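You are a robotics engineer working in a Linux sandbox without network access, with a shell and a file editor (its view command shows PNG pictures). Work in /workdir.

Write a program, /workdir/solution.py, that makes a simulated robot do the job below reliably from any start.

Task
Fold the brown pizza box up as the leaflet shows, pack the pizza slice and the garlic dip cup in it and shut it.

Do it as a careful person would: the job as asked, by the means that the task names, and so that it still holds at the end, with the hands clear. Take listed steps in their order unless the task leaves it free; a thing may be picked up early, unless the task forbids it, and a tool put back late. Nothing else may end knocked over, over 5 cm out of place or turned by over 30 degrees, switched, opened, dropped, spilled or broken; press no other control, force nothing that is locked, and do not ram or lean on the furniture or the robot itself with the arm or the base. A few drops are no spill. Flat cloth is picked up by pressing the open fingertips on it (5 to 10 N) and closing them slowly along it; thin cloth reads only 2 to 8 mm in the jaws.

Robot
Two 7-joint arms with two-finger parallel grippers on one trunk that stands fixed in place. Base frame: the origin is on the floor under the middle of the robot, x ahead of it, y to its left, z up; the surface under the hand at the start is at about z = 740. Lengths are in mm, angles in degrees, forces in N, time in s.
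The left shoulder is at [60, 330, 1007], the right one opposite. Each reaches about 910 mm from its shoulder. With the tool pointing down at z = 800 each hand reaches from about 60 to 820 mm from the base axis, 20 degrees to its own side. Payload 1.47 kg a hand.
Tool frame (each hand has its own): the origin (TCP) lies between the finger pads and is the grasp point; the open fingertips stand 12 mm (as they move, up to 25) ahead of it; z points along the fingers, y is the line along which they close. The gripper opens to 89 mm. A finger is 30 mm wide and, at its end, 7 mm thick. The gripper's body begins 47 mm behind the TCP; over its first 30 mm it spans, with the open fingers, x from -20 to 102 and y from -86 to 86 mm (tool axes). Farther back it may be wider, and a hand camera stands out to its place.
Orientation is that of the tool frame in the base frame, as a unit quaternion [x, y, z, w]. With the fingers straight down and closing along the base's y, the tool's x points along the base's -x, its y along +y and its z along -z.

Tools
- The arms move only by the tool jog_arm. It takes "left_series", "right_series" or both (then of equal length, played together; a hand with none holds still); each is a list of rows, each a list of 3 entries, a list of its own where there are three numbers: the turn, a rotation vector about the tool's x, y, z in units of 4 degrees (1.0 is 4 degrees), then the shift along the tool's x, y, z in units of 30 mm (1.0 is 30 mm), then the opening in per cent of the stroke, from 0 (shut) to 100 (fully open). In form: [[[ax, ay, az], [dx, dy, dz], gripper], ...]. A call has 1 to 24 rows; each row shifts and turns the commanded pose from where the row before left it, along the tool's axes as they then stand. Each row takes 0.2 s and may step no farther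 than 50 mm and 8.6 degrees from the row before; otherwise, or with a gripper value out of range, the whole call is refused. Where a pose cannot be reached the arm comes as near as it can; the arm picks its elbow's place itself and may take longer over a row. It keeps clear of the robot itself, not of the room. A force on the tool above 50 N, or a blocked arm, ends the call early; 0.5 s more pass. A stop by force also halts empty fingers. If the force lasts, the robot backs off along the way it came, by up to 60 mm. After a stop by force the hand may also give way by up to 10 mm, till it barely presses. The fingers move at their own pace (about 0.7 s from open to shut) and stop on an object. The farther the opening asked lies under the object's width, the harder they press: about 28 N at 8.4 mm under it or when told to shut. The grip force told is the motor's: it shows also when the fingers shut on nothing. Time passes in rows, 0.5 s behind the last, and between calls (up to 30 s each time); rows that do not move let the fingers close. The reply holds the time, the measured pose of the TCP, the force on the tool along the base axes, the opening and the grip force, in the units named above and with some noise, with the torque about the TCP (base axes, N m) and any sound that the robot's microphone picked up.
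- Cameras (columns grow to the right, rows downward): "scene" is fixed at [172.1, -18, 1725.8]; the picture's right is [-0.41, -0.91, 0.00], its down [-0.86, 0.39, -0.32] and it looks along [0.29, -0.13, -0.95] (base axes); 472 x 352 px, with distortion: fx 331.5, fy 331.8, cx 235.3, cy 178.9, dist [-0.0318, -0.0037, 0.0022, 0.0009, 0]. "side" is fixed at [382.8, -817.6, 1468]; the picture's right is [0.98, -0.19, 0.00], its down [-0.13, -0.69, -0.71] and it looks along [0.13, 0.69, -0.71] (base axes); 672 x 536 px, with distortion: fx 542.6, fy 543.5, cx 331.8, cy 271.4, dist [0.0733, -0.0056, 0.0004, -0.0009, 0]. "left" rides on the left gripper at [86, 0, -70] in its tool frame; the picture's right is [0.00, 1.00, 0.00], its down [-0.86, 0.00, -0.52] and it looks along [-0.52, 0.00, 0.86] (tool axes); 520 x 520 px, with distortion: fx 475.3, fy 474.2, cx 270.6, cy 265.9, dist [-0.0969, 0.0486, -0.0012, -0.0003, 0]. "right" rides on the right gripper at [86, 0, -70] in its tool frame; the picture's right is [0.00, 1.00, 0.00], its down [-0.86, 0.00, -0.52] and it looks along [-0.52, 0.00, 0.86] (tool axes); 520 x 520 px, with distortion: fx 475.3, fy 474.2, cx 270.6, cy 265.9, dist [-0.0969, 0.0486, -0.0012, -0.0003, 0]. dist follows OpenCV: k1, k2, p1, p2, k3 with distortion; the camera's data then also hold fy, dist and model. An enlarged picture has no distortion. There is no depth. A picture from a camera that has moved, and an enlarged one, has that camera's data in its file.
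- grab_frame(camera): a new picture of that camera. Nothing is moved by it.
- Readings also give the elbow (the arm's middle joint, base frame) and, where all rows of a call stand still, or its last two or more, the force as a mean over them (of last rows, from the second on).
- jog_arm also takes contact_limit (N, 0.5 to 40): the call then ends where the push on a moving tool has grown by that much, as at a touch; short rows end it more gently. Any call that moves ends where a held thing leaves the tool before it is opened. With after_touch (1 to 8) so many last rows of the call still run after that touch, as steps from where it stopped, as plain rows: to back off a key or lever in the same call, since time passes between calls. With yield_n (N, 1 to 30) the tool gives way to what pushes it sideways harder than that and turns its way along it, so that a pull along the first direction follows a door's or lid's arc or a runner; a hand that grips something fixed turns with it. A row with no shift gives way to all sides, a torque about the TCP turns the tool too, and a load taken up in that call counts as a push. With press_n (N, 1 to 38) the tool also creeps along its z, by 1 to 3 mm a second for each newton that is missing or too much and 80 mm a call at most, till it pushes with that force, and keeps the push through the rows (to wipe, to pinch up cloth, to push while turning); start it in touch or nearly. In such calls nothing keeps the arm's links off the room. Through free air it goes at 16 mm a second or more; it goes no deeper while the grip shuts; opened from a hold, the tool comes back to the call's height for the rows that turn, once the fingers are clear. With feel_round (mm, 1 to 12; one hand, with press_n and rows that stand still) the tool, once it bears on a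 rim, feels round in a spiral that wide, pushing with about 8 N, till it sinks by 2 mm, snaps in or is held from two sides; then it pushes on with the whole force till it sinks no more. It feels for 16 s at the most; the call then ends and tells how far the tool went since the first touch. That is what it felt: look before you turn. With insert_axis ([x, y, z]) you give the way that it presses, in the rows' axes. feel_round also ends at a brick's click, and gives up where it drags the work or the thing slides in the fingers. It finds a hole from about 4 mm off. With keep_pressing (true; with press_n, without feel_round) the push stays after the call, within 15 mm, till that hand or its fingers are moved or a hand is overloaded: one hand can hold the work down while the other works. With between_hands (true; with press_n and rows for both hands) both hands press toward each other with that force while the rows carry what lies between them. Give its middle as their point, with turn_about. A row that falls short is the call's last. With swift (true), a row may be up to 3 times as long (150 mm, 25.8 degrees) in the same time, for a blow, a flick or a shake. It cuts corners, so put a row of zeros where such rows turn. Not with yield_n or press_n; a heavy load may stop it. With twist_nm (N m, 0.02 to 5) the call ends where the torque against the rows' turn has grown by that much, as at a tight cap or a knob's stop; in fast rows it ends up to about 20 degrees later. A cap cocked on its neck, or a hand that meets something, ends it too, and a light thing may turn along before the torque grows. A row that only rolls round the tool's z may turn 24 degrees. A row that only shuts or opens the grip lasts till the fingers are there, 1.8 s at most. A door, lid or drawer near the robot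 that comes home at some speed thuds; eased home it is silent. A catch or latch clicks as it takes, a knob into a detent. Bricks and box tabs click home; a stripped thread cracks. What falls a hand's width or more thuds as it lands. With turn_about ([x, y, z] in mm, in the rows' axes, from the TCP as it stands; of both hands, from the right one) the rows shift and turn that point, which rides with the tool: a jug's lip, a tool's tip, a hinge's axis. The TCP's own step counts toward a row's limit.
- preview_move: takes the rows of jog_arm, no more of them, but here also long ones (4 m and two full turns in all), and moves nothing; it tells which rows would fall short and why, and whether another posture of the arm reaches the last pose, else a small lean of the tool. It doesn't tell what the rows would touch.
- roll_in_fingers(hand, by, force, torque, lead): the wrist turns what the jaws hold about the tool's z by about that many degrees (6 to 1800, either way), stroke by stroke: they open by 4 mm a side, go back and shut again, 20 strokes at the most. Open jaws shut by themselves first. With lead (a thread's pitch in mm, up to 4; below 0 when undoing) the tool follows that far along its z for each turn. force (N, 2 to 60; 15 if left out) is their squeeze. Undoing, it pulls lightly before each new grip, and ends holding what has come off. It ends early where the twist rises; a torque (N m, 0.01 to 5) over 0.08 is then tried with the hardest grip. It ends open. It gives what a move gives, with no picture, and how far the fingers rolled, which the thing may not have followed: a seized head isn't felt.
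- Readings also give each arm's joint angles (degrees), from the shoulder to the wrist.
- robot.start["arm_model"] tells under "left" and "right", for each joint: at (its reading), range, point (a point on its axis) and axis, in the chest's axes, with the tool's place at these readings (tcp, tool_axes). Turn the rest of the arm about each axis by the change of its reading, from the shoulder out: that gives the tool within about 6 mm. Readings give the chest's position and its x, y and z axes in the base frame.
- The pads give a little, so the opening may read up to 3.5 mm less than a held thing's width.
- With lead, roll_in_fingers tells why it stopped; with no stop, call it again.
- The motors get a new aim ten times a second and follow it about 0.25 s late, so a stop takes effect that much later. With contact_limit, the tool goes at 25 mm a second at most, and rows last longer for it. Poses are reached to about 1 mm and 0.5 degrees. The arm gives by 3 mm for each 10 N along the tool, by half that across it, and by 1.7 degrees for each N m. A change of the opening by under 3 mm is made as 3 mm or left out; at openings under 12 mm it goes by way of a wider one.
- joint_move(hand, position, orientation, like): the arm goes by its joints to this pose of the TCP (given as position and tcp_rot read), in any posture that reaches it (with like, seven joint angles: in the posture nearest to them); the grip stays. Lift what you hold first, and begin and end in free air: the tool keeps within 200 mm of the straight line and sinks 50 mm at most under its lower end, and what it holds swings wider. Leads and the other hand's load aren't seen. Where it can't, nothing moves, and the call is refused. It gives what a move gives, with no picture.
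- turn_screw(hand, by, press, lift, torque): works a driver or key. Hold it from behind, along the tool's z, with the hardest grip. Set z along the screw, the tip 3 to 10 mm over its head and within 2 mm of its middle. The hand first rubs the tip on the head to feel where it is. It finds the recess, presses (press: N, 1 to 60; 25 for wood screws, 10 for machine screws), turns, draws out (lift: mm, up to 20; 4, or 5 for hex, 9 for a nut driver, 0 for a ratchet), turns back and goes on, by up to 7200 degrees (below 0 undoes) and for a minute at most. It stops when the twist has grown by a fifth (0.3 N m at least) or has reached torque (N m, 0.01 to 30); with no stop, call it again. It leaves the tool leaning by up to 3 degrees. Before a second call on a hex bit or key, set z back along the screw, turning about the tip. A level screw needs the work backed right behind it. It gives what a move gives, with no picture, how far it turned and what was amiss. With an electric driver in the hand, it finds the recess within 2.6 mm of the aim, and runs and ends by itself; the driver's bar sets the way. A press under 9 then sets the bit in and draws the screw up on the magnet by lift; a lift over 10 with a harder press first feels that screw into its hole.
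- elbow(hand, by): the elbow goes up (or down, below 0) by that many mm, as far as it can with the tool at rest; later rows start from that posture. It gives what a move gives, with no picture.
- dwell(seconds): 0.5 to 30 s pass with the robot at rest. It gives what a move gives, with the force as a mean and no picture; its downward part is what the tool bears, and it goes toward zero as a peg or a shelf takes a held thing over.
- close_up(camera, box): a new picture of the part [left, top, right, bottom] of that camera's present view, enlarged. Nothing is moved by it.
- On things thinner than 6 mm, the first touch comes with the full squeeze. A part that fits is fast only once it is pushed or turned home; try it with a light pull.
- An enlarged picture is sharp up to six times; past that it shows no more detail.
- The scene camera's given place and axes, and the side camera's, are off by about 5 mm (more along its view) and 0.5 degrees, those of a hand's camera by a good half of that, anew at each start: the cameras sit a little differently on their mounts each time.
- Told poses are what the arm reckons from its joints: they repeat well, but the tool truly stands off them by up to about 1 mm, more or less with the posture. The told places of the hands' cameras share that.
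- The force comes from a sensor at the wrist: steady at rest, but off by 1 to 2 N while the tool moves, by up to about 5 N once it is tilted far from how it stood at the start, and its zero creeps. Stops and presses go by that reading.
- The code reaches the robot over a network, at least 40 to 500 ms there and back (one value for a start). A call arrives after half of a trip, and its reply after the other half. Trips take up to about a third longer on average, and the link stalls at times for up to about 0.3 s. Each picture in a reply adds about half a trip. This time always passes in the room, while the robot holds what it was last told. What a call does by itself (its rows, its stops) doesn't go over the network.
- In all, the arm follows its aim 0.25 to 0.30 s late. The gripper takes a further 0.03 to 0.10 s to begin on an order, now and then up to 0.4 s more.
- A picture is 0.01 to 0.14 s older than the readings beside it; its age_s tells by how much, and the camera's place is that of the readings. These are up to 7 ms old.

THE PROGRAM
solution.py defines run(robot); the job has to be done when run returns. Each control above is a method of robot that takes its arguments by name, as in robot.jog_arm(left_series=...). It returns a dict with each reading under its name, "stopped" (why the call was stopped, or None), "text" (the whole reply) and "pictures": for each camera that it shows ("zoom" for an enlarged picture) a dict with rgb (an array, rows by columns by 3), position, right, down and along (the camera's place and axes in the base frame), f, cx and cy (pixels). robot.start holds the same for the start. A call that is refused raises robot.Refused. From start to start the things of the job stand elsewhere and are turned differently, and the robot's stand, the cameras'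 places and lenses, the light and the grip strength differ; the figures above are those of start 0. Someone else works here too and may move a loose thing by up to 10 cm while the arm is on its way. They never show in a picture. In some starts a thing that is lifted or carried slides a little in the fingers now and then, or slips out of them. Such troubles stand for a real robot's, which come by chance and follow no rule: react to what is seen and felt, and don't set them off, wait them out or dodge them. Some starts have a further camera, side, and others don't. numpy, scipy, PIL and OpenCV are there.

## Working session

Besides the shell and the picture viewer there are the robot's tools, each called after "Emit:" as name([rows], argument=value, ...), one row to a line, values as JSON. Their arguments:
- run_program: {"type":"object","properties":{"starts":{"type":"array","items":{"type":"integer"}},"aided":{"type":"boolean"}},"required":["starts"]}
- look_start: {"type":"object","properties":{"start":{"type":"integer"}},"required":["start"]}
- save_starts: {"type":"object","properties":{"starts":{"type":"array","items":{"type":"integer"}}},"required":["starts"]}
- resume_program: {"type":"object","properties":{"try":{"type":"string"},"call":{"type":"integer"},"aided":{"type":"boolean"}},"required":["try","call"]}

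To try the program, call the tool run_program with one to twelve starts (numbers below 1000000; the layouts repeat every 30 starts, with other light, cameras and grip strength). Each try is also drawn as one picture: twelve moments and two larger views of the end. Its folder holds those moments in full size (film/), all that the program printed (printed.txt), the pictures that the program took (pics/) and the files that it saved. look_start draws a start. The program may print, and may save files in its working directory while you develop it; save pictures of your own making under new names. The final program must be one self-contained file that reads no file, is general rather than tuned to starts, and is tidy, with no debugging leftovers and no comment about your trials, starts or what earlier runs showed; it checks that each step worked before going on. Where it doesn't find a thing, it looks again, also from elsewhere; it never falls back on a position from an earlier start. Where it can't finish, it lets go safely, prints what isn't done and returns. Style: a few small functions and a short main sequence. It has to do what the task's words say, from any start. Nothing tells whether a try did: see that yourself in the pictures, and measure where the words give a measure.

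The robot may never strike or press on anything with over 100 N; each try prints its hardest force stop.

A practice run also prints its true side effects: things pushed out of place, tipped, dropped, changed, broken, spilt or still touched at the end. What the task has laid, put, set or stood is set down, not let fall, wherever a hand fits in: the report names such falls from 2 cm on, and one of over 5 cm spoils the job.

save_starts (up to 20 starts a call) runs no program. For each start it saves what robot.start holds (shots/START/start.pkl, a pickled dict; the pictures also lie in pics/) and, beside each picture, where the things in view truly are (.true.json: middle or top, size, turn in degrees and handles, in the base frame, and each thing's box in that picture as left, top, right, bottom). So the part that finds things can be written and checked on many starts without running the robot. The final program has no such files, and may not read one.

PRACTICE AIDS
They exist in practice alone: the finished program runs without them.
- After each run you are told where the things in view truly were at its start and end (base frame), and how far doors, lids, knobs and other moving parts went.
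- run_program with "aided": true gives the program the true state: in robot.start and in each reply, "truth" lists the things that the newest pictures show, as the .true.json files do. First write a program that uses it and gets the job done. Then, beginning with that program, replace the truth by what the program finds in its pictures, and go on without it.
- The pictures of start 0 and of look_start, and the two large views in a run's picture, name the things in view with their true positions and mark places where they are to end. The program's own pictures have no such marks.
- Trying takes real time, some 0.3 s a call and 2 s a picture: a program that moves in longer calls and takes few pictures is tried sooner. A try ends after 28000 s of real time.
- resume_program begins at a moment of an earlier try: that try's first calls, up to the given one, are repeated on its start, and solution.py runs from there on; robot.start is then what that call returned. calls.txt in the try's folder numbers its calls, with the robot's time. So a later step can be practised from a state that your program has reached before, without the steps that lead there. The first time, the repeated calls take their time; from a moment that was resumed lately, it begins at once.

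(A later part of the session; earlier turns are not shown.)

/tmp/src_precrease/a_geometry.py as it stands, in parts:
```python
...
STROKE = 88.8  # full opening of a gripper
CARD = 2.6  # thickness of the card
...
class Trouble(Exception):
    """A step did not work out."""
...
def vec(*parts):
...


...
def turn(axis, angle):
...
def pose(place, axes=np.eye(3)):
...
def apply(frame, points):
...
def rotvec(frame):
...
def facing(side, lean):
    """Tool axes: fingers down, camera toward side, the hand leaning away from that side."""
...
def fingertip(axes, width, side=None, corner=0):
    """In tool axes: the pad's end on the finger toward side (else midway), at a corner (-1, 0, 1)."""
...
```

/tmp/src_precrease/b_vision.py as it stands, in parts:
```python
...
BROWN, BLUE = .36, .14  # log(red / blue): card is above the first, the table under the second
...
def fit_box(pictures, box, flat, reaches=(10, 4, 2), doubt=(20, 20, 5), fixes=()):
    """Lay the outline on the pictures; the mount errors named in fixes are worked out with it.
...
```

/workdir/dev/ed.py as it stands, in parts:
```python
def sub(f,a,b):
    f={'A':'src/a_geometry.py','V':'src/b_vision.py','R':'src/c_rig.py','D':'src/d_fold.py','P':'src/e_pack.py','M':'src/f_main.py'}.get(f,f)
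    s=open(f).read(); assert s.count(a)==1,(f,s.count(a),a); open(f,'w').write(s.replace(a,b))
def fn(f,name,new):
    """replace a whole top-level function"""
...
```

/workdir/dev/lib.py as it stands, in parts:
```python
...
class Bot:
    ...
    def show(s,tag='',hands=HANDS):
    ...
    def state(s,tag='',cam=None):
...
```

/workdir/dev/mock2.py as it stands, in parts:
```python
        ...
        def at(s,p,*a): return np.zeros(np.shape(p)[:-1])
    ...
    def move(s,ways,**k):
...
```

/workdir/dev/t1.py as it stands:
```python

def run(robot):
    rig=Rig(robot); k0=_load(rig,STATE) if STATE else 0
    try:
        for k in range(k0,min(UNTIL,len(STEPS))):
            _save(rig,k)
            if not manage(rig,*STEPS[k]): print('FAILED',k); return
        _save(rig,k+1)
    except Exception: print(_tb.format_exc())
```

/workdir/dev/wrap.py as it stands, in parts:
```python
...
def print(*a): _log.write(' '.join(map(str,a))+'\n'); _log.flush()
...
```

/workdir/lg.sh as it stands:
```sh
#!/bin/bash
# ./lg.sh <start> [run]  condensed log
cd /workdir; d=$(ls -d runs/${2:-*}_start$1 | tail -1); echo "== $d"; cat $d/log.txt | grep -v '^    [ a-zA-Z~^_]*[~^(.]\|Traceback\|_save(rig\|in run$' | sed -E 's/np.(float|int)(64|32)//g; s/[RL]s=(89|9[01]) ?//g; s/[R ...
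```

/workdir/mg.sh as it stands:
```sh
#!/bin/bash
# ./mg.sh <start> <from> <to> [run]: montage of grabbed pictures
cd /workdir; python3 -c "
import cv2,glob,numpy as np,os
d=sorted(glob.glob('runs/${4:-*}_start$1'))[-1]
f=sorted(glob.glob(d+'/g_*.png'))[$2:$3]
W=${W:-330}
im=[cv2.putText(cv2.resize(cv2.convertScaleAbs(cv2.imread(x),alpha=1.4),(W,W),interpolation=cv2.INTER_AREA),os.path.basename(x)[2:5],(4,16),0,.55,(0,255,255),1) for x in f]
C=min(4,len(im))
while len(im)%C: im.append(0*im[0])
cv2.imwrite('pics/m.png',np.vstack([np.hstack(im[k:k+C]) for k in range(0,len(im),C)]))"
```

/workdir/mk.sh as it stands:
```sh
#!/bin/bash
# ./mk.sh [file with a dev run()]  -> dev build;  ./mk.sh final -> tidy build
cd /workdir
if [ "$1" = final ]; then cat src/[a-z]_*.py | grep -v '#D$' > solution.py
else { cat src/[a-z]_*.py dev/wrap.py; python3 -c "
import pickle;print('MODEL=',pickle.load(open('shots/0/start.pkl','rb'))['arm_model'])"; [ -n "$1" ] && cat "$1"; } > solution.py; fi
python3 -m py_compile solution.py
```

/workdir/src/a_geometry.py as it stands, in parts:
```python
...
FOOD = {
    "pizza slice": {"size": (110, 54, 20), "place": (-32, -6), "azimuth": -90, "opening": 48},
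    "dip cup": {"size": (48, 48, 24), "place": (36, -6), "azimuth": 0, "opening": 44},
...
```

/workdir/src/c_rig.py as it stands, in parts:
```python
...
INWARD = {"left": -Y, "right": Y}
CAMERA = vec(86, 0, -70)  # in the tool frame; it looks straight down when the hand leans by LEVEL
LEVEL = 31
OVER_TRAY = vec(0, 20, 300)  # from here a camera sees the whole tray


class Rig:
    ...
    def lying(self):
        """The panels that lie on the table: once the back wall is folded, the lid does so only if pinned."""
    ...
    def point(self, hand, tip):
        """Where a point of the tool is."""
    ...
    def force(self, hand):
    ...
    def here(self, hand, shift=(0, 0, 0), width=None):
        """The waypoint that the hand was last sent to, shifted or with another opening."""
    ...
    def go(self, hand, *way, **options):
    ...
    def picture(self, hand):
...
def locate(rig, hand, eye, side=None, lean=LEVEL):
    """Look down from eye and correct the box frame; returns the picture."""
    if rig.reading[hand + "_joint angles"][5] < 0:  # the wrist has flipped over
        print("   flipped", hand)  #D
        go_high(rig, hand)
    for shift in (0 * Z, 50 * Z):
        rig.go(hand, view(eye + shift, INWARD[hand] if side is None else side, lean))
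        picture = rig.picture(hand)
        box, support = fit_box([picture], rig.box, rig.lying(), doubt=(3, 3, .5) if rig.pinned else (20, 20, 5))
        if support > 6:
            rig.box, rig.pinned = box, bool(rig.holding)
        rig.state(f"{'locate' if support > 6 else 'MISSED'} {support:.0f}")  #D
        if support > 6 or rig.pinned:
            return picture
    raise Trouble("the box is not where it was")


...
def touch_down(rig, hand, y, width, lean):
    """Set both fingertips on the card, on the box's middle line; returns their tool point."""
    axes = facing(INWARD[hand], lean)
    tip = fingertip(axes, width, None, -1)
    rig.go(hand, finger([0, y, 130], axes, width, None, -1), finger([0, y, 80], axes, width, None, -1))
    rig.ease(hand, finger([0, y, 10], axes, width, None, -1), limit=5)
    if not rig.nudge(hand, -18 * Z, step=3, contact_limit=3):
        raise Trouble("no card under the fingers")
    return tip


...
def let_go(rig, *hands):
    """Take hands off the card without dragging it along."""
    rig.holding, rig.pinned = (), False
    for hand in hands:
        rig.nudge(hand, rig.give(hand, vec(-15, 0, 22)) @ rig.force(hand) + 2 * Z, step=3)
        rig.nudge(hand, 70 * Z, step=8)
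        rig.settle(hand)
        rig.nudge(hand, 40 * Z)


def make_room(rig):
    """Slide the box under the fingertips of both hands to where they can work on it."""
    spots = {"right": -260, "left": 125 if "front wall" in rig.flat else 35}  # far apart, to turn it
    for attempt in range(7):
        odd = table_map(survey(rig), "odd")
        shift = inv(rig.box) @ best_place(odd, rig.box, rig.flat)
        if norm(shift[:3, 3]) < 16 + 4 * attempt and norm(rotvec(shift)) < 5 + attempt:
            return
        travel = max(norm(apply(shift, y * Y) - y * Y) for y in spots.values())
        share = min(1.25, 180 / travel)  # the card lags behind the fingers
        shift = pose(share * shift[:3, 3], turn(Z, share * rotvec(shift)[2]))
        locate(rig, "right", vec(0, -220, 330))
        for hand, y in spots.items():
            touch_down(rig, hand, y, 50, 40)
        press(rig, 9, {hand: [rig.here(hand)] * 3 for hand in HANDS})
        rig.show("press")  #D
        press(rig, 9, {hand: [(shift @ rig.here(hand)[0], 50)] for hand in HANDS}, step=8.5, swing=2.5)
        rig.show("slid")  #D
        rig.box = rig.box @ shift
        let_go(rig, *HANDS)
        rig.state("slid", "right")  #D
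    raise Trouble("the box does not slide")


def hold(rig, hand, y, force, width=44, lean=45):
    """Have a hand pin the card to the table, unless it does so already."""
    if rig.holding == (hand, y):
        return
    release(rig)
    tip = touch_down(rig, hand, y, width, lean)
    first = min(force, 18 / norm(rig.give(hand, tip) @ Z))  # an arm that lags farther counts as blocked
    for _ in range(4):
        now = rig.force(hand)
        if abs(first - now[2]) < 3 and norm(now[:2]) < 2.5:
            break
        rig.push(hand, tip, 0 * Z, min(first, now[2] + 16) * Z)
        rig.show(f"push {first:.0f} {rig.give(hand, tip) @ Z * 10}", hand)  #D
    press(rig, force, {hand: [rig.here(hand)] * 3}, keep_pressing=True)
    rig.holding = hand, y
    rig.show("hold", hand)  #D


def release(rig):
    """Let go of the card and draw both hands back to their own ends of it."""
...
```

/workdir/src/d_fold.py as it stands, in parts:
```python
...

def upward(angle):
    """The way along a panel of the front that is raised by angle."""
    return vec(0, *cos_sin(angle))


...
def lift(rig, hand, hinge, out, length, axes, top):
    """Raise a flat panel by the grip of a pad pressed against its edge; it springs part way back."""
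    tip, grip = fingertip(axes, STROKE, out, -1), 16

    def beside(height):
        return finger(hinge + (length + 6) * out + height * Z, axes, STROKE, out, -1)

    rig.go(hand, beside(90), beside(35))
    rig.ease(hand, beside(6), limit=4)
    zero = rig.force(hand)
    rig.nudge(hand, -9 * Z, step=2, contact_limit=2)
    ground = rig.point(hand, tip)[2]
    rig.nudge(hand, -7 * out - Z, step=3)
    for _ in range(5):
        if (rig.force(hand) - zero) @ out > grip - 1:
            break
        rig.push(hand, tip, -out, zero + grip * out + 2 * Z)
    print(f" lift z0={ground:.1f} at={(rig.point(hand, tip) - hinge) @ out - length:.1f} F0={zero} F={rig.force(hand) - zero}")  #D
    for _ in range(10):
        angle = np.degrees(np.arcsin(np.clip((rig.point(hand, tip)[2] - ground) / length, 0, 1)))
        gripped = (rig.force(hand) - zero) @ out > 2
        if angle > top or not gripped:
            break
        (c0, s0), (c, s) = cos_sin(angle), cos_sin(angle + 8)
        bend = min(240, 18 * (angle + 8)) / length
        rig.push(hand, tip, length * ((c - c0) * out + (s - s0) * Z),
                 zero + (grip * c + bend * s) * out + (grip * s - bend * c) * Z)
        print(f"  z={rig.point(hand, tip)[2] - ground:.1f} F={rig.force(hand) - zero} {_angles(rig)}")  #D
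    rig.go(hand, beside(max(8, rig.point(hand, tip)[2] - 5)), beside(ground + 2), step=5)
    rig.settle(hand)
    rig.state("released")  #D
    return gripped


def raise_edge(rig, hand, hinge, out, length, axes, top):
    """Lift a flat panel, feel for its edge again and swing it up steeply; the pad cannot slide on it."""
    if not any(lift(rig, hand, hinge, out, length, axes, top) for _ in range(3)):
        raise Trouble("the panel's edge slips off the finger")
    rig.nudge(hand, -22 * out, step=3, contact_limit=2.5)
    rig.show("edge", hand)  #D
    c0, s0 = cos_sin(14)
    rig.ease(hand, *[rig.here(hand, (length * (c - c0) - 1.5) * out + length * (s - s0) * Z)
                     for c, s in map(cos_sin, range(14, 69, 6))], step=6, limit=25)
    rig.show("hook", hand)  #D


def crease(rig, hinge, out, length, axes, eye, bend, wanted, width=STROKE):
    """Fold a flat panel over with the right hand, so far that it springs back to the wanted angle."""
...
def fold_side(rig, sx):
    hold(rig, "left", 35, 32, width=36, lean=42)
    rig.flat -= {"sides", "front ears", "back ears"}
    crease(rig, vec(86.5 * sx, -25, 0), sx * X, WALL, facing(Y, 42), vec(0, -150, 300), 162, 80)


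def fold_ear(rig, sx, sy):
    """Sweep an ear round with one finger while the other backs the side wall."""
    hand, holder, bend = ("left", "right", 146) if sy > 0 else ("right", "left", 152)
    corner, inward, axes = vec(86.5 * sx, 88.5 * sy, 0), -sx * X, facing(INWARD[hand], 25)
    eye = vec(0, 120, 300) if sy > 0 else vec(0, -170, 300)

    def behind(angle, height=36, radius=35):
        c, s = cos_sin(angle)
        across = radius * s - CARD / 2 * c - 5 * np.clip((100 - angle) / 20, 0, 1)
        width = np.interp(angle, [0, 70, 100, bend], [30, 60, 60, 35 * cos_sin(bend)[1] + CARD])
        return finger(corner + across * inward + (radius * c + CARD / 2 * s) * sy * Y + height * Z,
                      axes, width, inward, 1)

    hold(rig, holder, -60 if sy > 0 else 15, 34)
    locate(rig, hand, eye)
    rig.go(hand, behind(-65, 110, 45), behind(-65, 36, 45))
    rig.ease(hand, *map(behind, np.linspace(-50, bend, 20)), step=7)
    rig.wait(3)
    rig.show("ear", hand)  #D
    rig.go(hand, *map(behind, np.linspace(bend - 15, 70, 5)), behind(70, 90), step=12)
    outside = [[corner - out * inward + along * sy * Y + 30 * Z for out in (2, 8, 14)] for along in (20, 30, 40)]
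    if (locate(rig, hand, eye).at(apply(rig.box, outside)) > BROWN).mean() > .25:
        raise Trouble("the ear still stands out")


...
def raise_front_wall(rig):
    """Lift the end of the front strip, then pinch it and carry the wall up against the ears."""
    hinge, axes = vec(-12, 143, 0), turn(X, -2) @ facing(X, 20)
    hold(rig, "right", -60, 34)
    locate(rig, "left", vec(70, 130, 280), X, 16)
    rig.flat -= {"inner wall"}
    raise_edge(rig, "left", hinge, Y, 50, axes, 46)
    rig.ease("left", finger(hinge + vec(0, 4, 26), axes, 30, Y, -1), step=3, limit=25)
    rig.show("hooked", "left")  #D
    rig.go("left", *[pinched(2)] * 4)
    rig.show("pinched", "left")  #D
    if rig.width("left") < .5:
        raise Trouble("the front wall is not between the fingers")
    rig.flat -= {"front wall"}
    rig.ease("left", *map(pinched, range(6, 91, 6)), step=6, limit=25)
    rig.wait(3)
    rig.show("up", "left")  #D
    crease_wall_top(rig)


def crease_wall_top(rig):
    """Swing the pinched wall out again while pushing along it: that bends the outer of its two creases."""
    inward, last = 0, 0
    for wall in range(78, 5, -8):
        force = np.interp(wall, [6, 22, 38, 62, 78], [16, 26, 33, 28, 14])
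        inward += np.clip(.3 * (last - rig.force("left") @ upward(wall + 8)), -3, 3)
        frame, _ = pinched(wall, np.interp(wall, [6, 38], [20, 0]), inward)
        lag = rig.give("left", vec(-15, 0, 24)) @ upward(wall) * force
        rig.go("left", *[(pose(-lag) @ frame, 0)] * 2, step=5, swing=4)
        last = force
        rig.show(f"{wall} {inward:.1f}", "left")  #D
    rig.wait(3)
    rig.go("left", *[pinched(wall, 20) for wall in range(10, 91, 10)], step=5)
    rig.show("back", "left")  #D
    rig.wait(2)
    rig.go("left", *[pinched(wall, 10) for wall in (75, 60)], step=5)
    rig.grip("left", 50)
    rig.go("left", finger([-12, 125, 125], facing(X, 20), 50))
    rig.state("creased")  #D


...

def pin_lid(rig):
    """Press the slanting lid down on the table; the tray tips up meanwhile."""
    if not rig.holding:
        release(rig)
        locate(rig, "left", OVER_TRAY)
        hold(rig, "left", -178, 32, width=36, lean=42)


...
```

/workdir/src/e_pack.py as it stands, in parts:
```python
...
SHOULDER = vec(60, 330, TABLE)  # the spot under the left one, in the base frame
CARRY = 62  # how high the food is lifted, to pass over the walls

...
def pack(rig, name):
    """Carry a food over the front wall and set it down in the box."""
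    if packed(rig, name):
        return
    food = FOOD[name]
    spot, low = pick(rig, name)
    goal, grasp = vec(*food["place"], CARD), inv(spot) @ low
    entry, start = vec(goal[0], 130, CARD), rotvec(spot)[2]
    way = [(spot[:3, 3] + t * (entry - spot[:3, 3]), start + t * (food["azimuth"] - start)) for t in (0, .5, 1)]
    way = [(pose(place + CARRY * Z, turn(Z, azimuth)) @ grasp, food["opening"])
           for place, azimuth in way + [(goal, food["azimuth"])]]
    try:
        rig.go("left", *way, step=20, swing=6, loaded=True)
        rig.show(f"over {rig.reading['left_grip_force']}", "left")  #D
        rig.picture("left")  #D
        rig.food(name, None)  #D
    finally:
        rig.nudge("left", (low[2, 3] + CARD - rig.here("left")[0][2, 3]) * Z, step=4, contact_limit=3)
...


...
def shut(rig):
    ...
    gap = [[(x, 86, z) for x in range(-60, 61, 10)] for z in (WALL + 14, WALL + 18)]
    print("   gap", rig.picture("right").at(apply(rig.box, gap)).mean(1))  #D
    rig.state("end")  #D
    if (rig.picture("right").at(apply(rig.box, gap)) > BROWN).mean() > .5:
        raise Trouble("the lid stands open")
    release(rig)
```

```bash
cd /workdir; ./lg.sh 28
```

```text
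== runs/067_start28
STEP 11 back wall #249 t=440 at [522.6 -130.5] 1
locate 67 #256 t=449 box[0.9 -0.5] yaw-0.3 | fw=90 wt=81 iw=98 Rbe=85 
pinch R p[-6.3 88.2 53.5] e[-0.5 -0.3 0.9] F[0.2 0.2 0.] g9.5 | fw=90 wt=81 iw=99 Rbe=85 
upright R p[-7.6 -142.4 184.5] e[-1.8 -0.8 1.9] F[4.2 -1.5 1.6] g9.5 | fw=90 wt=81 iw=99 bw=86 lid=3
up #264 t=478 box[-0.2 -91.5] yaw-0.3 tilt89 | fw=90 wt=81 iw=99 bw=86 lid=3
STEP 12 near wing #268 t=490 at [522. -129.6] 1
locate 56 #271 t=495 box[0.7 -0.2] yaw-0.6 | fw=90 wt=81 iw=98 Rbe=85 bw=32 lid=-1
push 17 [2.2 -2.5 10.2] L p[-0.2 -172.6 30.5] e[2.4 -3.3 15.7] F[0.4 0.3 14.3] g36.5 | fw=90 wt=81 iw=98 Rbe=85 bw=29
hold L p[0.6 -172.9 29.8] F[-5.9 9.4 30.1] g38.8 | fw=90 wt=81 iw=98 Rbe=85 bw=29
locate 30 #279 t=510 box[1.4 -11.5] yaw-0.6 tilt29 | fw=90 wt=81 iw=98 Rbe=85 bw=29
 standing 47
 lift z0=-0.3 at=-9.3 F0=[1.9 -0.6 0.2] F=[-15.9 -0.4 3.7]
 z=7.5 F=[-13.3 -1.2 -2.] fw=90 wt=81 iw=98 Rbe=85 bw=28 Rw=11
 z=12.5 F=[-13.7 -0.7 -1.8] fw=90 wt=81 iw=98 Rbe=85 bw=28 Rw=18
 z=17.0 F=[-14.6 -0.4 0.4] fw=90 wt=81 iw=98 Rbe=85 bw=28 Rw=26
 z=22.1 F=[-15.1 0.2 3.] fw=90 wt=81 iw=98 Rbe=85 bw=28 Rw=34
released #293 t=530 box[3.3 -12.5] yaw1.4 tilt28 | fw=90 wt=81 iw=98 Rbe=85 bw=28 Rw=12
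edge R p[-66.4 -237.9 22.3] F[1.1 0.1 0.3] g88.8 | fw=90 wt=81 iw=98 Rbe=85 bw=28 Rw=12
hook R p[-43.5 -237.6 50.3] e[-2.4 0.3 0.6] F[-5.2 1. 4.6] g89.2 | fw=90 wt=81 iw=98 Rbe=85 bw=28 Rw=67
 141 R p[-12.8 -238.1 45.3] e[0.4 -0.9 2.] F[-0.9 0.1 5.9] g88.8 | fw=90 wt=81 iw=98 Rbe=85 bw=28 Rw=121
 147 R p[-10.5 -237.9 43.2] e[0.7 -0.7 2.5] F[-0.3 -0.3 5.7] g88.8 | fw=90 wt=81 iw=98 Rbe=85 bw=28 Rw=128
 153 R p[-8.4 -238.2 40.7] e[1. -1. 2.8] F[0.6 0.2 6.5] g88.8 | fw=90 wt=81 iw=98 Rbe=85 bw=28 Rw=135
 159 R p[-6.9 -237.4 37.8] e[1. -0.2 3.] F[1.3 0.1 5.9] g89.2 | fw=90 wt=81 iw=98 Rbe=85 bw=28 Rw=142
 165 R p[-6. -237.3 34.5] e[0.7 -0. 2.8] F[1.5 1.1 5.4] g89.5 | fw=90 wt=81 iw=98 Rbe=85 bw=28 Rw=150
bent R p[-6.1 -237.3 34.3] e[0.6 -0. 2.6] F[1.6 1. 5.2] g89.5 | fw=90 wt=81 iw=98 Rbe=85 bw=28 Rw=151
MISSED 0 #306 t=553 box[3.3 -12.5] yaw1.4 tilt28 | fw=90 wt=81 iw=98 Rbe=85 bw=28 Rw=88
 standing 105
STEP 13 far wing #306 t=553 at [521.3 -130.6] 2
MISSED 0 #308 t=554 box[3.3 -12.5] yaw1.4 tilt28 | fw=90 wt=81 iw=98 Rbe=85 bw=28 Rw=88
 standing 30
 lift z0=3.0 at=-21.2 F0=[2.1 -0.6 -0.1] F=[4.5 -0. 7.1]
 z=0.8 F=[0. 0. -0.1] fw=90 wt=81 iw=98 Rbe=85 bw=28 Rw=88
released #319 t=570 box[3.3 -12.5] yaw1.4 tilt28 | fw=90 wt=81 iw=98 Rbe=85 bw=28 Rw=88
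 lift z0=3.1 at=-22.1 F0=[2. -0.7 0.2] F=[4.6 0.2 6.7]
 z=1.9 F=[0. 0.4 -0.5] fw=90 wt=81 iw=98 Rbe=85 bw=28 Rw=88
released #330 t=586 box[3.3 -12.5] yaw1.4 tilt28 | fw=90 wt=81 iw=98 Rbe=85 bw=28 Rw=88
 lift z0=3.0 at=-21.9 F0=[2. -0.3 -0.2] F=[4.4 0.3 6.5]
 z=1.0 F=[-0.1 0. 0.1] fw=90 wt=81 iw=98 Rbe=85 bw=28 Rw=88
released #341 t=601 box[3.3 -12.5] yaw1.4 tilt28 | fw=90 wt=81 iw=98 Rbe=85 bw=28 Rw=88
far wing: the panel's edge slips off the finger
TROUBLE #341 t=601 box[3.3 -12.5] yaw1.4 tilt28 | fw=90 wt=81 iw=98 Rbe=85 bw=28 Rw=88
survey 43 #355 t=626 box[1.1 -0.1] yaw-0.1 | lid=-1 Rw=88
locate 56 #358 t=633 box[1.5 -0.5] yaw-0.6 | fw=90 wt=81 iw=98 Rbe=85 lid=-1 Rw=88
push 16 [2.2 -2.6 10.3] L p[-1.7 -173.1 30.4] e[1.9 -3.9 15.4] F[0.5 0.3 14.5] g36.8 | fw=90 wt=81 iw=98 Rbe=85 bw=28 Rw=88
hold L p[-0.7 -173. 30.1] F[-5.8 9. 29.7] g38.8 | fw=90 wt=81 iw=98 Rbe=85 bw=27 Rw=88
locate 30 #366 t=648 box[1.3 -10.5] yaw-0.6 tilt27 | fw=90 wt=81 iw=98 Rbe=85 bw=27 Rw=88
 standing 48
 lift z0=-0.1 at=-1.2 F0=[1.9 -0.6 0.] F=[15.6 -0.1 2.5]
 z=6.7 F=[15.4 -1. -1.8] fw=90 wt=81 iw=98 Rbe=85 bw=27 Rw=88 Lw=10
 z=11.2 F=[15.3 -1.3 -1.4] fw=90 wt=81 iw=98 Rbe=85 bw=27 Rw=88 Lw=17
 z=16.0 F=[16. -0.6 0.8] fw=90 wt=81 iw=98 Rbe=85 bw=27 Rw=88 Lw=24
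 z=21.7 F=[15.7 -0.2 3.8] fw=90 wt=81 iw=98 Rbe=85 bw=27 Rw=88 Lw=34
released #377 t=665 box[2.3 -11.6] yaw-0.6 tilt27 | fw=90 wt=81 iw=98 Rbe=85 bw=27 Rw=88 Lw=12
edge R p[76.3 -238.1 23.] F[3.3 -0.7 -0.7] g88.8 | fw=90 wt=81 iw=98 Rbe=85 bw=27 Rw=88 Lw=13
hook R p[53.2 -237.8 51.5] e[2.2 0.3 1.1] F[7.1 -1.2 0.2] g88.8 | fw=90 wt=81 iw=98 Rbe=85 bw=27 Rw=88 Lw=68
 141 R p[14.1 -237.6 45.9] e[0.9 -0.4 2.6] F[3.2 -0.9 4.2] g88.8 | fw=90 wt=81 iw=98 Rbe=85 bw=27 Rw=88 Lw=134
 147 R p[12.2 -237.5 43.8] e[1. -0.3 3.1] F[2.6 -0.7 4.5] g88.8 | fw=90 wt=81 iw=98 Rbe=85 bw=27 Rw=88 Lw=139
 153 R p[10. -237.7 40.4] e[0.6 -0.5 2.5] F[2.4 -0.4 4.2] g88.8 | fw=90 wt=81 iw=98 Rbe=85 bw=27 Rw=88 Lw=146
 159 R p[8.6 -237.4 36.9] e[0.7 -0.2 2.1] F[2.3 -0.9 4.2] g89.2 | fw=90 wt=81 iw=98 Rbe=85 bw=27 Rw=88 Lw=153
 165 R p[7.2 -237.4 33.8] e[0.5 -0.2 2.1] F[2.2 -0.9 3.8] g89.2 | fw=90 wt=81 iw=98 Rbe=85 bw=27 Rw=88 Lw=159
bent R p[7. -237.5 33.5] e[0.3 -0.3 1.8] F[1.9 -1. 3.5] g89.2 | fw=90 wt=81 iw=98 Rbe=85 bw=27 Rw=88 Lw=160
locate 29 #390 t=687 box[2.5 -9.5] yaw-0.2 tilt27 | fw=90 wt=81 iw=98 Rbe=85 bw=27 Rw=88 Lw=94
 standing 96
STEP 14 lid flap #390 t=687 at [523. -134.7] 3
locate 28 #392 t=689 box[2. -9.8] yaw-0.1 tilt27 | fw=90 wt=81 iw=98 Rbe=85 bw=27 Rw=88 Lw=94
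 standing 30
 lift z0=0.3 at=-0.4 F0=[0.3 0.3 0.4] F=[-0.3 -16.6 5.1]
 z=6.2 F=[-0.1 -14.2 -0.3] fw=90 wt=81 iw=98 Rbe=85 bw=27 Rw=88 Lw=94 fl=10
 z=12.3 F=[-0.9 -15.7 1.3] fw=90 wt=81 iw=98 Rbe=85 bw=27 Rw=88 Lw=94 fl=19
 z=18.4 F=[-1.7 -14.9 3.6] fw=90 wt=81 iw=98 Rbe=85 bw=27 Rw=88 Lw=94 fl=28
 z=24.0 F=[-0.2 -14.6 6.2] fw=90 wt=81 iw=98 Rbe=85 bw=27 Rw=88 Lw=94 fl=38
released #402 t=706 box[2. -9.8] yaw-0.1 tilt27 | fw=90 wt=81 iw=98 Rbe=85 bw=27 Rw=88 Lw=94 fl=15
edge R p[-19.8 -308. 20.3] F[0. 0.1 0.1] g88.8 | fw=90 wt=81 iw=98 Rbe=85 bw=27 Rw=88 Lw=94 fl=15
hook R p[-20. -283. 49.2] e[-0.2 -1. 0.8] F[0.6 -2.3 -0.2] g88.8 | fw=90 wt=81 iw=98 Rbe=85 bw=27 Rw=88 Lw=94 fl=71
 115 R p[-24.3 -284.5 61.2] e[0. -1.3 0.6] F[-0.5 -2.2 0.6] g30.8 | fw=90 wt=81 iw=98 Rbe=85 bw=27 Rw=88 Lw=94 fl=116
 115 R p[-24.2 -284.5 61.2] e[0.1 -1.3 0.6] F[-0.7 -2.1 0.5] g30.8 | fw=90 wt=81 iw=98 Rbe=85 bw=27 Rw=88 Lw=94 fl=116
 115 R p[-24.2 -284.5 61.2] e[0.1 -1.3 0.6] F[-0.6 -2.3 0.8] g30.8 | fw=90 wt=81 iw=98 Rbe=85 bw=27 Rw=88 Lw=94 fl=116
 115 R p[-24.2 -284.4 61.2] e[0.1 -1.2 0.6] F[-0.6 -2.4 0.5] g30.8 | fw=90 wt=81 iw=98 Rbe=85 bw=27 Rw=88 Lw=94 fl=116
 115 R p[-24.2 -284.4 61.2] e[0.1 -1.2 0.6] F[-0.5 -2.1 0.6] g30.8 | fw=90 wt=81 iw=98 Rbe=85 bw=27 Rw=88 Lw=94 fl=116
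bent R p[-24.1 -284.3 61.1] e[0.2 -1.1 0.5] F[-0.4 -2.3 0.5] g30.8 | fw=90 wt=81 iw=98 Rbe=85 bw=27 Rw=88 Lw=94 fl=116
MISSED 3 #415 t=728 box[3. -10.9] yaw-0.1 tilt27 | fw=90 wt=81 iw=98 Rbe=85 bw=27 Rw=88 Lw=94 fl=68
 standing 68
STEP 15 pack the slice #419 t=738 at [523.4 -134.3] 3
locate 56 #421 t=740 box[0.3 -0.4] yaw0.0 | fw=90 wt=81 iw=98 Rbe=85 bw=27 lid=-1 Rw=88 Lw=94 fl=68
food #421 pizza slice - true(box)[261.1 201.4 10.] yaw13 tilt0
 seen 0 
food #427 pizza slice true(box)[261.1 201.4 10.] yaw13 tilt0 err[-1.3 -0.1] -0.1
food #429 pizza slice true(box)[261.1 201.4 10.] yaw13 tilt0 err[-1.4 0.2] 0.5
grip 2.8 L p[253.1 203.8 35.1] e[0. -0.6 1.3] F[0.6 -0.5 2.3] g49.2 | fw=90 wt=81 iw=98 Rbe=85 bw=27 lid=-1 Rw=88 Lw=94 fl=68
over 1.8 L p[-27.2 0.9 99.9] e[0.6 1. 1.5] F[0.3 0.1 -1.2] g49.2 | fw=90 wt=81 iw=98 Rbe=85 bw=31 lid=-1 Rw=88 Lw=94 fl=68
food #438 pizza slice - true(box)[-32.9 -4.7 67.] yaw85 tilt21
down 2.5 L p[-27.1 1.7 37.1] e[0.1 0.8 0.7] F[0.2 -1.1 1.4] g49.2 | fw=90 wt=81 iw=98 Rbe=85 bw=31 lid=-1 Rw=88 Lw=94 fl=68
MISSED 0 #443 t=778 box[-7.7 -156.2] yaw9.0 | fw=90 wt=81 iw=98 Rbe=85 bw=31 lid=-1 Rw=88 Lw=94 fl=68
MISSED 0 #445 t=780 box[-7.7 -156.2] yaw9.0 | fw=90 wt=81 iw=98 Rbe=85 bw=31 lid=-1 Rw=88 Lw=94 fl=68
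pack the slice: the box is not where it was
TROUBLE #445 t=780 box[-7.7 -156.2] yaw9.0 | fw=90 wt=81 iw=98 Rbe=85 bw=31 lid=-1 Rw=88 Lw=94 fl=68
survey 40 #457 t=794 box[0.9 -0.7] yaw-0.2 | Rw=88 Lw=94 fl=68
locate 42 #459 t=800 box[1.5 0.1] yaw-0.2 | fw=90 wt=81 iw=98 Rbe=85 bw=31 lid=-1 Rw=88 Lw=94 fl=68
food #459 pizza slice - true(box)[1.7 152.4 10.] yaw81 tilt0
 seen 0 
food #469 pizza slice true(box)[1.7 152.4 10.] yaw81 tilt0 err[-1.1 -1.4] -0.3
food #471 pizza slice true(box)[1.7 152.4 10.] yaw81 tilt0 err[-0.8 -1.4] -0.4
grip 2.1 L p[-0.1 150.7 25.2] e[-0.8 -0.5 -0.6] F[0.2 -0.6 1.1] g48.8 | fw=90 wt=81 iw=98 Rbe=85 bw=31 lid=-1 Rw=88 Lw=94
 >> left hand out of reach, approached as far as the arm can: row 11 (row 11: the arm is stretched; short by 14.0 mm and 0.0 degrees)
down 1.2 L p[-33.1 46.8 69.5] F[0.2 0.1 -1.4] g48.5 | fw=90 wt=81 iw=98 Rbe=85 bw=31 lid=-1 Rw=88 Lw=94 fl=68
 >> left hand out of reach, approached as far as the arm can: row 4 (row 4: the arm is stretched; short by 15.0 mm and 0.0 degrees)
pack the slice: the left arm does not reach
TROUBLE #481 t=832 box[1.5 0.1] yaw-0.2 | fw=90 wt=81 iw=98 Rbe=85 bw=31 lid=-1 Rw=88 Lw=94 fl=68
 >> left hand out of reach, approached as far as the arm can: row 3 (row 3: the arm is stretched; short by 10.0 mm and 0.0 degrees)
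 >> left hand out of reach, approached as far as the arm can: row 1 (row 1: the arm is stretched; short by 24.0 mm and 0.0 degrees)
survey 37 #493 t=845 box[0.9 -1.6] yaw0.1 | lid=-1 Rw=88 Lw=94 fl=68
locate 37 #495 t=851 box[1.9 -0.1] yaw-0.3 | fw=90 wt=81 iw=98 Rbe=85 bw=31 lid=-1 Rw=88 Lw=94 fl=68
food #495 pizza slice - true(box)[-32.1 46.2 40.] yaw90 tilt31
 seen 246 [-37. 46.1 22.6]
pack the slice: the pizza slice is not to be seen
TROUBLE #507 t=866 box[1.9 -0.1] yaw-0.3 | lid=-1 Rw=88 Lw=94 fl=68
FAILED 15
```

View /workdir/runs/067_start28/film.png

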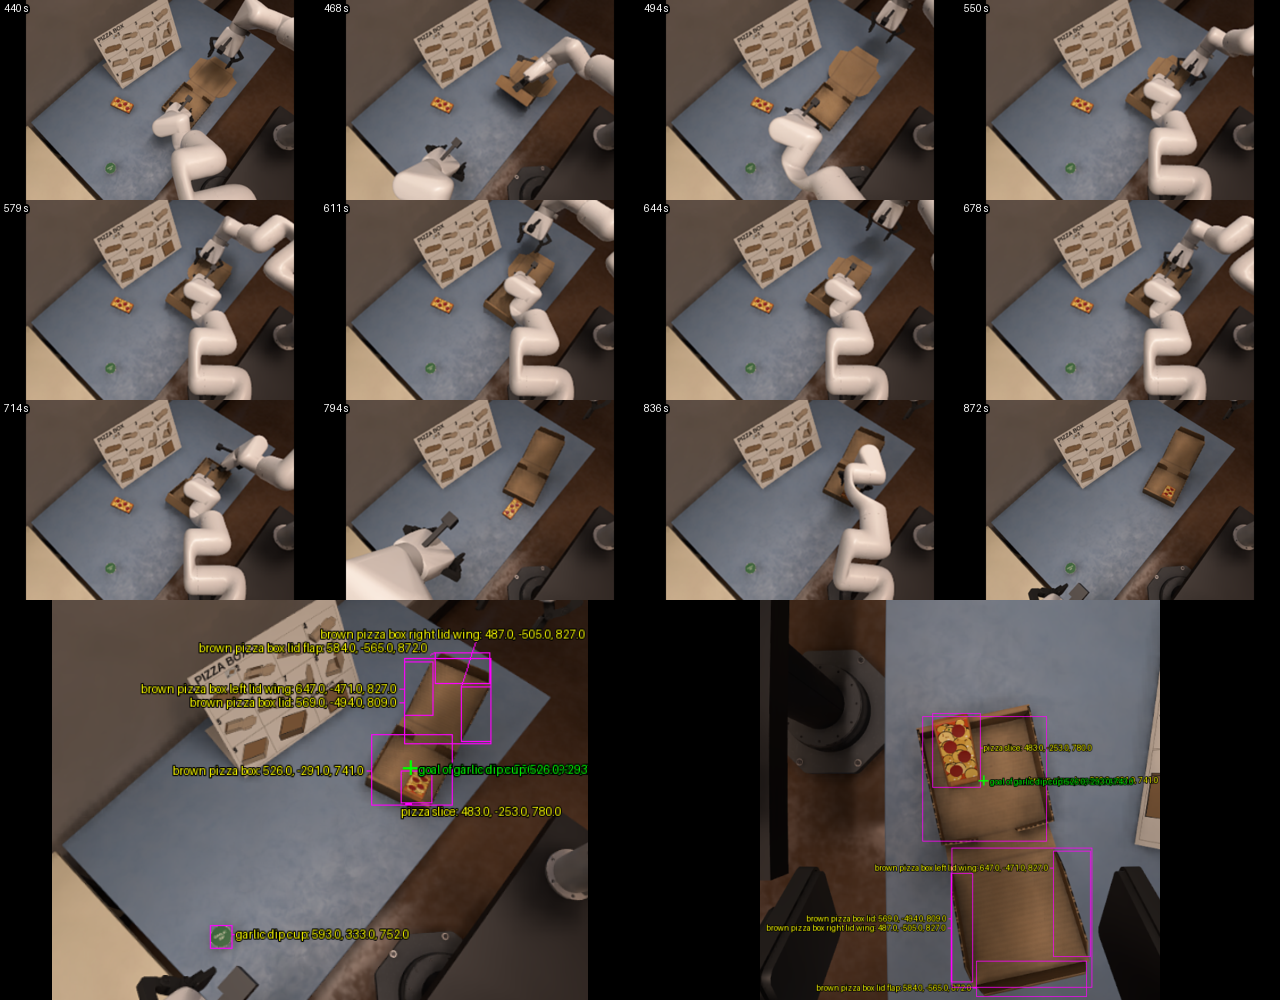

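```bash
cd /workdir; for a in "10 055" "16 063" "16 065" "16 066"; do ./lg.sh $a | awk '/STEP 2 /{p=1} /STEP 3 /{p=0} p||/==/' | head -24 | cut -c1-150; done
```

```text
== runs/055_start10
STEP 2 near side wall #68 t=106 at [534.6 -154.3] -0
hold L p[-4.8 40.5 28.5] F[-1.1 -0.3 31.1] g38.0 | 
locate 44 #78 t=124 box[0.8 -0.6] yaw0.3 | 
 standing 49
 lift z0=0.2 at=-3.2 F0=[0.5 0.1 -0.2] F=[-12.2 -0.5 1.6]
 z=6.5 F=[-10.2 -0.3 -2.1] Rs=8
 z=12.0 F=[-10.9 -0.8 -3.1] Rs=15
 z=21.6 F=[-0.2 -0.5 -0.4] Rs=1
released #88 t=139 box[3.8 -0.5] yaw0.3 | Rs=1
edge R p[-87.1 -22.3 22.5] F[0. -0.3 -0.4] g88.7 | Rs=1
hook R p[-55.9 -22.8 55.2] e[0.8 -0.4 -0.5] F[0.4 -0.2 -0.7] g88.7 | Rs=1
 140 R p[-10.4 -22.3 48.1] e[0.1 -0.1 -0.9] F[0.4 -0.1 -0.2] g88.7 | Rs=1
 146 R p[-7.8 -22.7 45.9] e[0.3 -0.5 -0.1] F[0.1 0. -0.9] g88.7 | Rs=1
 151 R p[-5.6 -22.6 42.9] e[0.4 -0.4 0.1] F[-0.3 -0.1 -0.5] g88.7 | Rs=1
 157 R p[-4.1 -22.1 39.3] e[0.1 0.1 -0.1] F[0.1 -0.2 -0.6] g88.7 | Rs=1
 162 R p[-3.1 -22.9 35.6] e[-0.4 -0.7 -0.3] F[0.4 0. -0.5] g88.7 | Rs=1
bent R p[-3.1 -22.9 35.6] e[-0.4 -0.7 -0.3] F[0.5 0. -0.5] g88.7 | Rs=1
locate 43 #101 t=163 box[1.1 0.5] yaw-0.2 | Rs=1
 standing 48
 lift z0=0.3 at=-2.2 F0=[0.3 -0.3 -0.3] F=[-11.7 -0.2 1.3]
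 z=6.0 F=[-11.4 -0.7 -1.5] Rs=9
 z=12.3 F=[-11.5 -0.7 -2.5] Rs=17
 z=21.1 F=[0.2 0.2 -0.4] Rs=2
== runs/063_start16
STEP 2 near side wall #142 t=293 at [442. -230.6] 4
hold L p[-0.9 41.1 30.] F[-0.5 0.3 31.9] g37.6 | 
locate 42 #152 t=314 box[0. 1.8] yaw-0.0 | 
 standing 48
 lift z0=-0.0 at=-0.6 F0=[0.7 -0.3 0.6] F=[-12. -0.8 3.4]
 z=6.8 F=[-8.7 0. -2.1] Rs=8
 z=12.5 F=[-10. 0.3 -2.5] Rs=15
 stopped: stopped in row 3 (left hand): the force on the tool passed its limit at 50 N (the readings are from after the 
near side wall: stopped in row 3 (left hand): the force on the tool passed its limit at 50 N (the readings are from after the stop); the commanded pos
TROUBLE #160 t=331 box[2. 1.7] yaw1.0 | 
survey 125 #173 t=355 box[-0. 1.4] yaw0.2 | 
hold L p[-2. 41.5 30.] F[-0.9 0.8 31.7] g37.6 | 
locate 42 #182 t=376 box[0.1 2.2] yaw0.2 | 
 standing 47
 lift z0=-0.2 at=-0.7 F0=[0.7 -0.3 0.7] F=[-11.8 -0.7 4.3]
 z=7.0 F=[-8.8 0.8 -1.9] Rs=9
 z=13.1 F=[-10.1 -0.3 -2.6] Rs=15
 z=20.7 F=[0.1 0.1 -0.1] 
released #191 t=395 box[2.1 2.] yaw1.2 | 
edge R p[-89. -22.6 22.] F[0.3 -0. 0.7] g88.9 | Rs=1
hook R p[-58.5 -23.1 55.9] e[0.1 -0.5 0.7] F[0.6 -0.3 0.6] g88.5 | Rs=2
 140 R p[-10.7 -22.9 49.3] e[-0.3 -0.7 0.3] F[0.5 -0.1 0.7] g88.5 | Rs=2
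 146 R p[-7.9 -23.1 46.4] e[0.1 -0.9 0.4] F[0.5 -0.1 0.9] g88.5 | Rs=2
== runs/065_start16
== runs/066_start16
```

```bash
cd /workdir; head -3 runs/067_start28/calls.txt | cut -c1-150; tail -2 runs/067_start28/calls.txt | cut -c1-150; grep -h "grip \|over \|food.* - true" runs/06[0-3]*/log.txt | cut -c1-110 | head -40; ./mg.sh 28 0 99 067; ls runs/067_start28/g_4[2-4]*.png
```

```text
1 1.1 s jog_arm
2 3.2 s joint_move
3 4.7 s jog_arm
510 870.8 s jog_arm
511 871.6 s jog_arm
grip 0.6   L p[ 35.8 277.3  25.7] e[-0.2 -0.5 -0.1] F[-0.2 -0.7  1.4] g51.2 | Rs=91 Ls=89 fw=90 wt=82 Rbe=87 b
over 1.5   L p[-33.1  -6.6  92.4] e[-1.1 -0.6  1.5] F[-0.2  0.2 -0.3] g50.8 | Rs=91 Ls=89 fw=90 wt=82 Rbe=87 b
food #388 pizza slice - true(box)[-32.8  -7.6  13. ] yaw90 tilt0
grip 57 0.1 L p[ 96.2 227.1  26.4] e[0.6 0.4 0.6] F[0.1 0.2 0.4] g56.9 | Rs=90 Ls=89 Rfe=90 Lfe=90 fw=89 wt=83
grip 54 0.6 L p[ 96.2 227.1  26.4] e[0.6 0.4 0.6] F[0.  0.1 0.5] g54.0 | Rs=90 Ls=89 Rfe=90 Lfe=90 fw=89 wt=83
grip 51 1.5 L p[ 96.3 227.1  26.8] e[0.7 0.4 1. ] F[0.3 0.3 1.5] g50.4 | Rs=90 Ls=89 Rfe=90 Lfe=90 fw=89 wt=83
grip 1.8   L p[ 96.2 227.1  26.9] e[0.6 0.4 1.1] F[-0.3  0.3  0.9] g48.5 | Rs=90 Ls=89 Rfe=90 Lfe=90 fw=89 wt=
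over 2.4   L p[-32.   -5.2  91. ] e[0.  0.8 0.1] F[ 0.3 -0.  -0.8] g48.5 | Rs=90 Ls=89 Rfe=90 Lfe=90 fw=89 wt=
grip 2.2   L p[ 95.5 226.3  26.3] e[-0.  -0.4  0.5] F[ 0.9 -0.1  2.9] g48.7 | Rs=90 Ls=89 fw=89 wt=83 iw=96 Rb
over 2.0   L p[-32.2  -5.   90.1] e[-0.2  1.  -0.8] F[ 0.2  0.1 -0.3] g48.7 | Rs=90 Ls=89 fw=89 wt=83 iw=96 Rb
food #412 pizza slice - true(box)[-32.4  -5.7  13. ] yaw90 tilt0
grip 48 0.0 L p[145.4 118.4  27. ] e[-0.1  0.6 -0. ] F[0.3 0.2 0.7] g48.5 | Rs=90 Ls=89 Lfe=90 fw=89 wt=83 iw=
grip 45 18.5 L p[145.4 118.4  27.2] e[-0.1  0.6  0.2] F[0.3 0.2 0.9] g47.5 | Rs=90 Ls=89 Lfe=90 fw=89 wt=83 iw
grip 19.0  L p[145.4 118.4  27.2] e[-0.1  0.6  0.2] F[0.5 0.2 1. ] g47.5 | Rs=90 Ls=89 Lfe=90 fw=89 wt=83 iw=9
over 18.4  L p[35.7 -5.8 92. ] e[-0.3  0.2 -0.1] F[0.2 0.2 0.4] g47.5 | Rs=90 Ls=89 Lfe=90 fw=89 wt=83 iw=96 R
food #439 dip cup - true(box)[36.5 -5.4 15. ] yaw19 tilt0
food #405 pizza slice - true(box)[257.5 206.8  10. ] yaw15 tilt0
grip 2.2   L p[249.7 209.7  34.7] e[0.4 0.5 0.9] F[ 0.4 -0.2  2.2] g49.5 | Ls=90 Rfe=90 Lfe=90 fw=90 wt=81 iw=
over 2.6   L p[-27.7   0.9  97.7] e[ 0.   1.1 -0.7] F[-0.  -0.1 -1.3] g49.2 | Rs=90 Ls=90 Rfe=90 Lfe=90 fw=90 
food #422 pizza slice - true(box)[-33.1  -5.6  71. ] yaw88 tilt6
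food #427 pizza slice - true(box)[-32.9  -6.8  13. ] yaw89 tilt0
food #429 dip cup - true(box)[ 77.3 462.1  12. ] yaw159 tilt0
grip 17.8  L p[ 76.7 461.2  27.5] e[ 0.4 -0.9  0.5] F[ 0.2 -0.3 -0.6] g47.5 | Rfe=90 Lfe=90 fw=90 wt=81 iw=98 
over 17.9  L p[38.1 -7.1 91.9] e[ 2.1 -1.1  0.3] F[ 0.4 -0.1 -0.6] g47.5 | Rs=90 Ls=90 Rfe=90 Lfe=90 fw=90 wt=
food #444 dip cup - true(box)[37.8 -7.5 76. ] yaw179 tilt0
food #449 dip cup - true(box)[38.1 -6.7 15. ] yaw179 tilt0
runs/067_start28/g_421.png
runs/067_start28/g_425.png
runs/067_start28/g_427.png
runs/067_start28/g_429.png
runs/067_start28/g_431.png
runs/067_start28/g_438.png
runs/067_start28/g_443.png
runs/067_start28/g_445.png
```

```bash
cd /workdir; cat > /tmp/e.py <<'E'
import sys; sys.path.insert(0,'dev')
from ed import *
fn('R','hold','''
def hold(rig, hand, y, force, width=44, lean=45):
    """Have a hand pin the card to the table, till that force acts on it; sideways it braces the card."""
    if rig.holding != (hand, y):
        release(rig)
        touch_down(rig, hand, y, width, lean)
        rig.holding = hand, y
    give = rig.give(hand, FINGERTIPS)
    axis = give @ force / norm(give @ force)  # the way in which the arm yields to that force
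    for _ in range(3):
        shift = give @ (rig.force(hand) - force)
        rig.go(hand, *[rig.here(hand, shift - axis * (shift @ axis))] * 3, step=3, press_n=force @ axis,
               insert_axis=(-axis @ rig.here(hand)[0][:3, :3]).tolist(), keep_pressing=True)
        rig.show("hold", hand)  #D
        if norm(rig.force(hand) - force) < 3:
            break
''')
sub('R','''    """Set both fingertips on the card, on the box's middle line; returns their tool point."""
    axes = facing(INWARD[hand], lean)
    tip = fingertip(axes, width, None, -1)
''','''    """Set both fingertips on the card, on the box's middle line."""
    axes = facing(INWARD[hand], lean)
''')
sub('R','''        raise Trouble("no card under the fingers")
    return tip
''','''        raise Trouble("no card under the fingers")
''')
sub('R','rig.give(hand, vec(-15, 0, 22))','rig.give(hand, FINGERTIPS)')
sub('R','LEVEL = 31\n','LEVEL = 31\nFINGERTIPS = vec(-15, 0, 24)  # in the tool frame: the corners that bear on the card\n')
sub('D','rig.give("left", vec(-15, 0, 24))','rig.give("left", FINGERTIPS)')
fn('R','press','''
def press(rig, ways, **options):
    """Bear down lightly with both hands, which must lean alike, through their waypoints."""
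    rig.move(ways, press_n=9, insert_axis=(-rig.aim["left"][0][2, :3]).tolist(), **options)
''')
sub('R','press(rig, 9, {hand: [rig.here(hand)] * 3','press(rig, {hand: [rig.here(hand)] * 3')
sub('R','press(rig, 9, {hand: [(shift','press(rig, {hand: [(shift')
sub('R','''        box, support = fit_box([picture], rig.box, rig.lying(), doubt=(3, 3, .5) if rig.pinned else (20, 20, 5))
        if support > 6:
''','''        support = 0
        if rig.pinned:
            box, support = fit_box([picture], rig.box, rig.lying(), doubt=(3, 3, .5))
        if support <= 6:
            box, support = fit_box([picture], rig.box, rig.lying(), (16, 8, 4, 2))
        if support > 6:
''')
sub('D','hold(rig, "left", 35, 32, width=36, lean=42)','hold(rig, "left", 35, 32 * Z - BRACE * sx * X, width=36, lean=42)')
sub('D','hold(rig, holder, -60 if sy > 0 else 15, 34)','hold(rig, holder, -60 if sy > 0 else 15, 34 * Z)')
sub('D','''    hold(rig, "right", -60, 34)
    locate(rig, "left", vec(70, 130''','''    hold(rig, "right", -60, 34 * Z - BRACE * Y)
    locate(rig, "left", vec(70, 130''')
sub('D','''    hold(rig, "right", -60, 34)
    locate(rig, "left", vec(70, 55''','''    hold(rig, "right", -60, 34 * Z)
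    locate(rig, "left", vec(70, 55''')
fn('D','pin_lid','''
def pin_lid(rig, out):
    """Press the slanting lid down on the table, braced toward out; the tray tips up meanwhile."""
    if not rig.holding:
        release(rig)
        locate(rig, "left", OVER_TRAY)
    hold(rig, "left", -178, 32 * Z - BRACE * out, width=36, lean=42)
''')
sub('D','''    pin_lid(rig)
    rig.flat -= {"wings"}''','''    pin_lid(rig, sx * X)
    rig.flat -= {"wings"}''')
sub('D','''    pin_lid(rig)
    crease(rig, vec(-30''','''    pin_lid(rig, -Y)
    crease(rig, vec(-30''')
sub('D','''folding

def upward''','''folding

GRIP, BRACE = 16, 6  # how hard a pad is pressed on an edge, and how hard the other hand bears against that


def upward''')
sub('D','''    tip, grip = fingertip(axes, STROKE, out, -1), 16
''','''    tip = fingertip(axes, STROKE, out, -1)
''')
s=open('src/d_fold.py').read()
s=s.replace('> grip - 1','> GRIP - 1').replace('zero + grip * out','zero + GRIP * out').replace('(grip * c + bend * s) * out + (grip * s','(GRIP * c + bend * s) * out + (GRIP * s').replace('axes, top) for _ in range(3))','axes, top) for _ in range(2))')
open('src/d_fold.py','w').write(s)
sub('A','"opening": 48}','"opening": 42}')
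sub('P','CARRY = 62  # how high the food is lifted, to pass over the walls','CARRY = (25, 50, 90, 90)  # heights along the way: low over the table, then well over the front wall')
sub('P','''    entry, start = vec(goal[0], 130, CARD), rotvec(spot)[2]
    way = [(spot[:3, 3] + t * (entry - spot[:3, 3]), start + t * (food["azimuth"] - start)) for t in (0, .5, 1)]
    way = [(pose(place + CARRY * Z, turn(Z, azimuth)) @ grasp, food["opening"])
           for place, azimuth in way + [(goal, food["azimuth"])]]
''','''    entry, start = vec(goal[0], 160, CARD), rotvec(spot)[2]
    way = [(spot[:3, 3] + t * (entry - spot[:3, 3]), start + t * (food["azimuth"] - start)) for t in (0, .5, 1)]
    way = [(pose(place + CARRY * Z, turn(Z, azimuth)) @ grasp, food["opening"])
           for place, azimuth in way + [(goal, food["azimuth"])]]
''')
sub('P','CARRY = (25, 50, 90, 90)  # heights along the way: low over the table, then well over the front wall','CARRY = 85  # how high the food is lifted: it clears the walls even if it tilts in the fingers')
sub('P','''    print("   gap", rig.picture("right").at(apply(rig.box, gap)).mean(1))  #D
    rig.state("end")  #D
    if (rig.picture("right").at(apply(rig.box, gap)) > BROWN).mean() > .5:
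''','''    seen = rig.picture("right").at(apply(rig.box, gap))
    rig.state(f"end {seen.mean(1)}")  #D
    if (seen > BROWN).mean() > .5:
''')
E
python3 /tmp/e.py; grep -n "grip\b" src/d_fold.py | head; ./mk.sh dev/t1.py; FAST=1 python3 dev/mock2.py 28 2>&1 | tail -30
```

```text
23:    """Raise a flat panel by the grip of a pad pressed against its edge; it springs part way back."""
181:    rig.grip("left", 50)
211:    rig.grip("left", 35)
240:    rig.grip("right", 0)
252:    rig.grip("right", 36)
28 calls 445 time 659 close  short []
```

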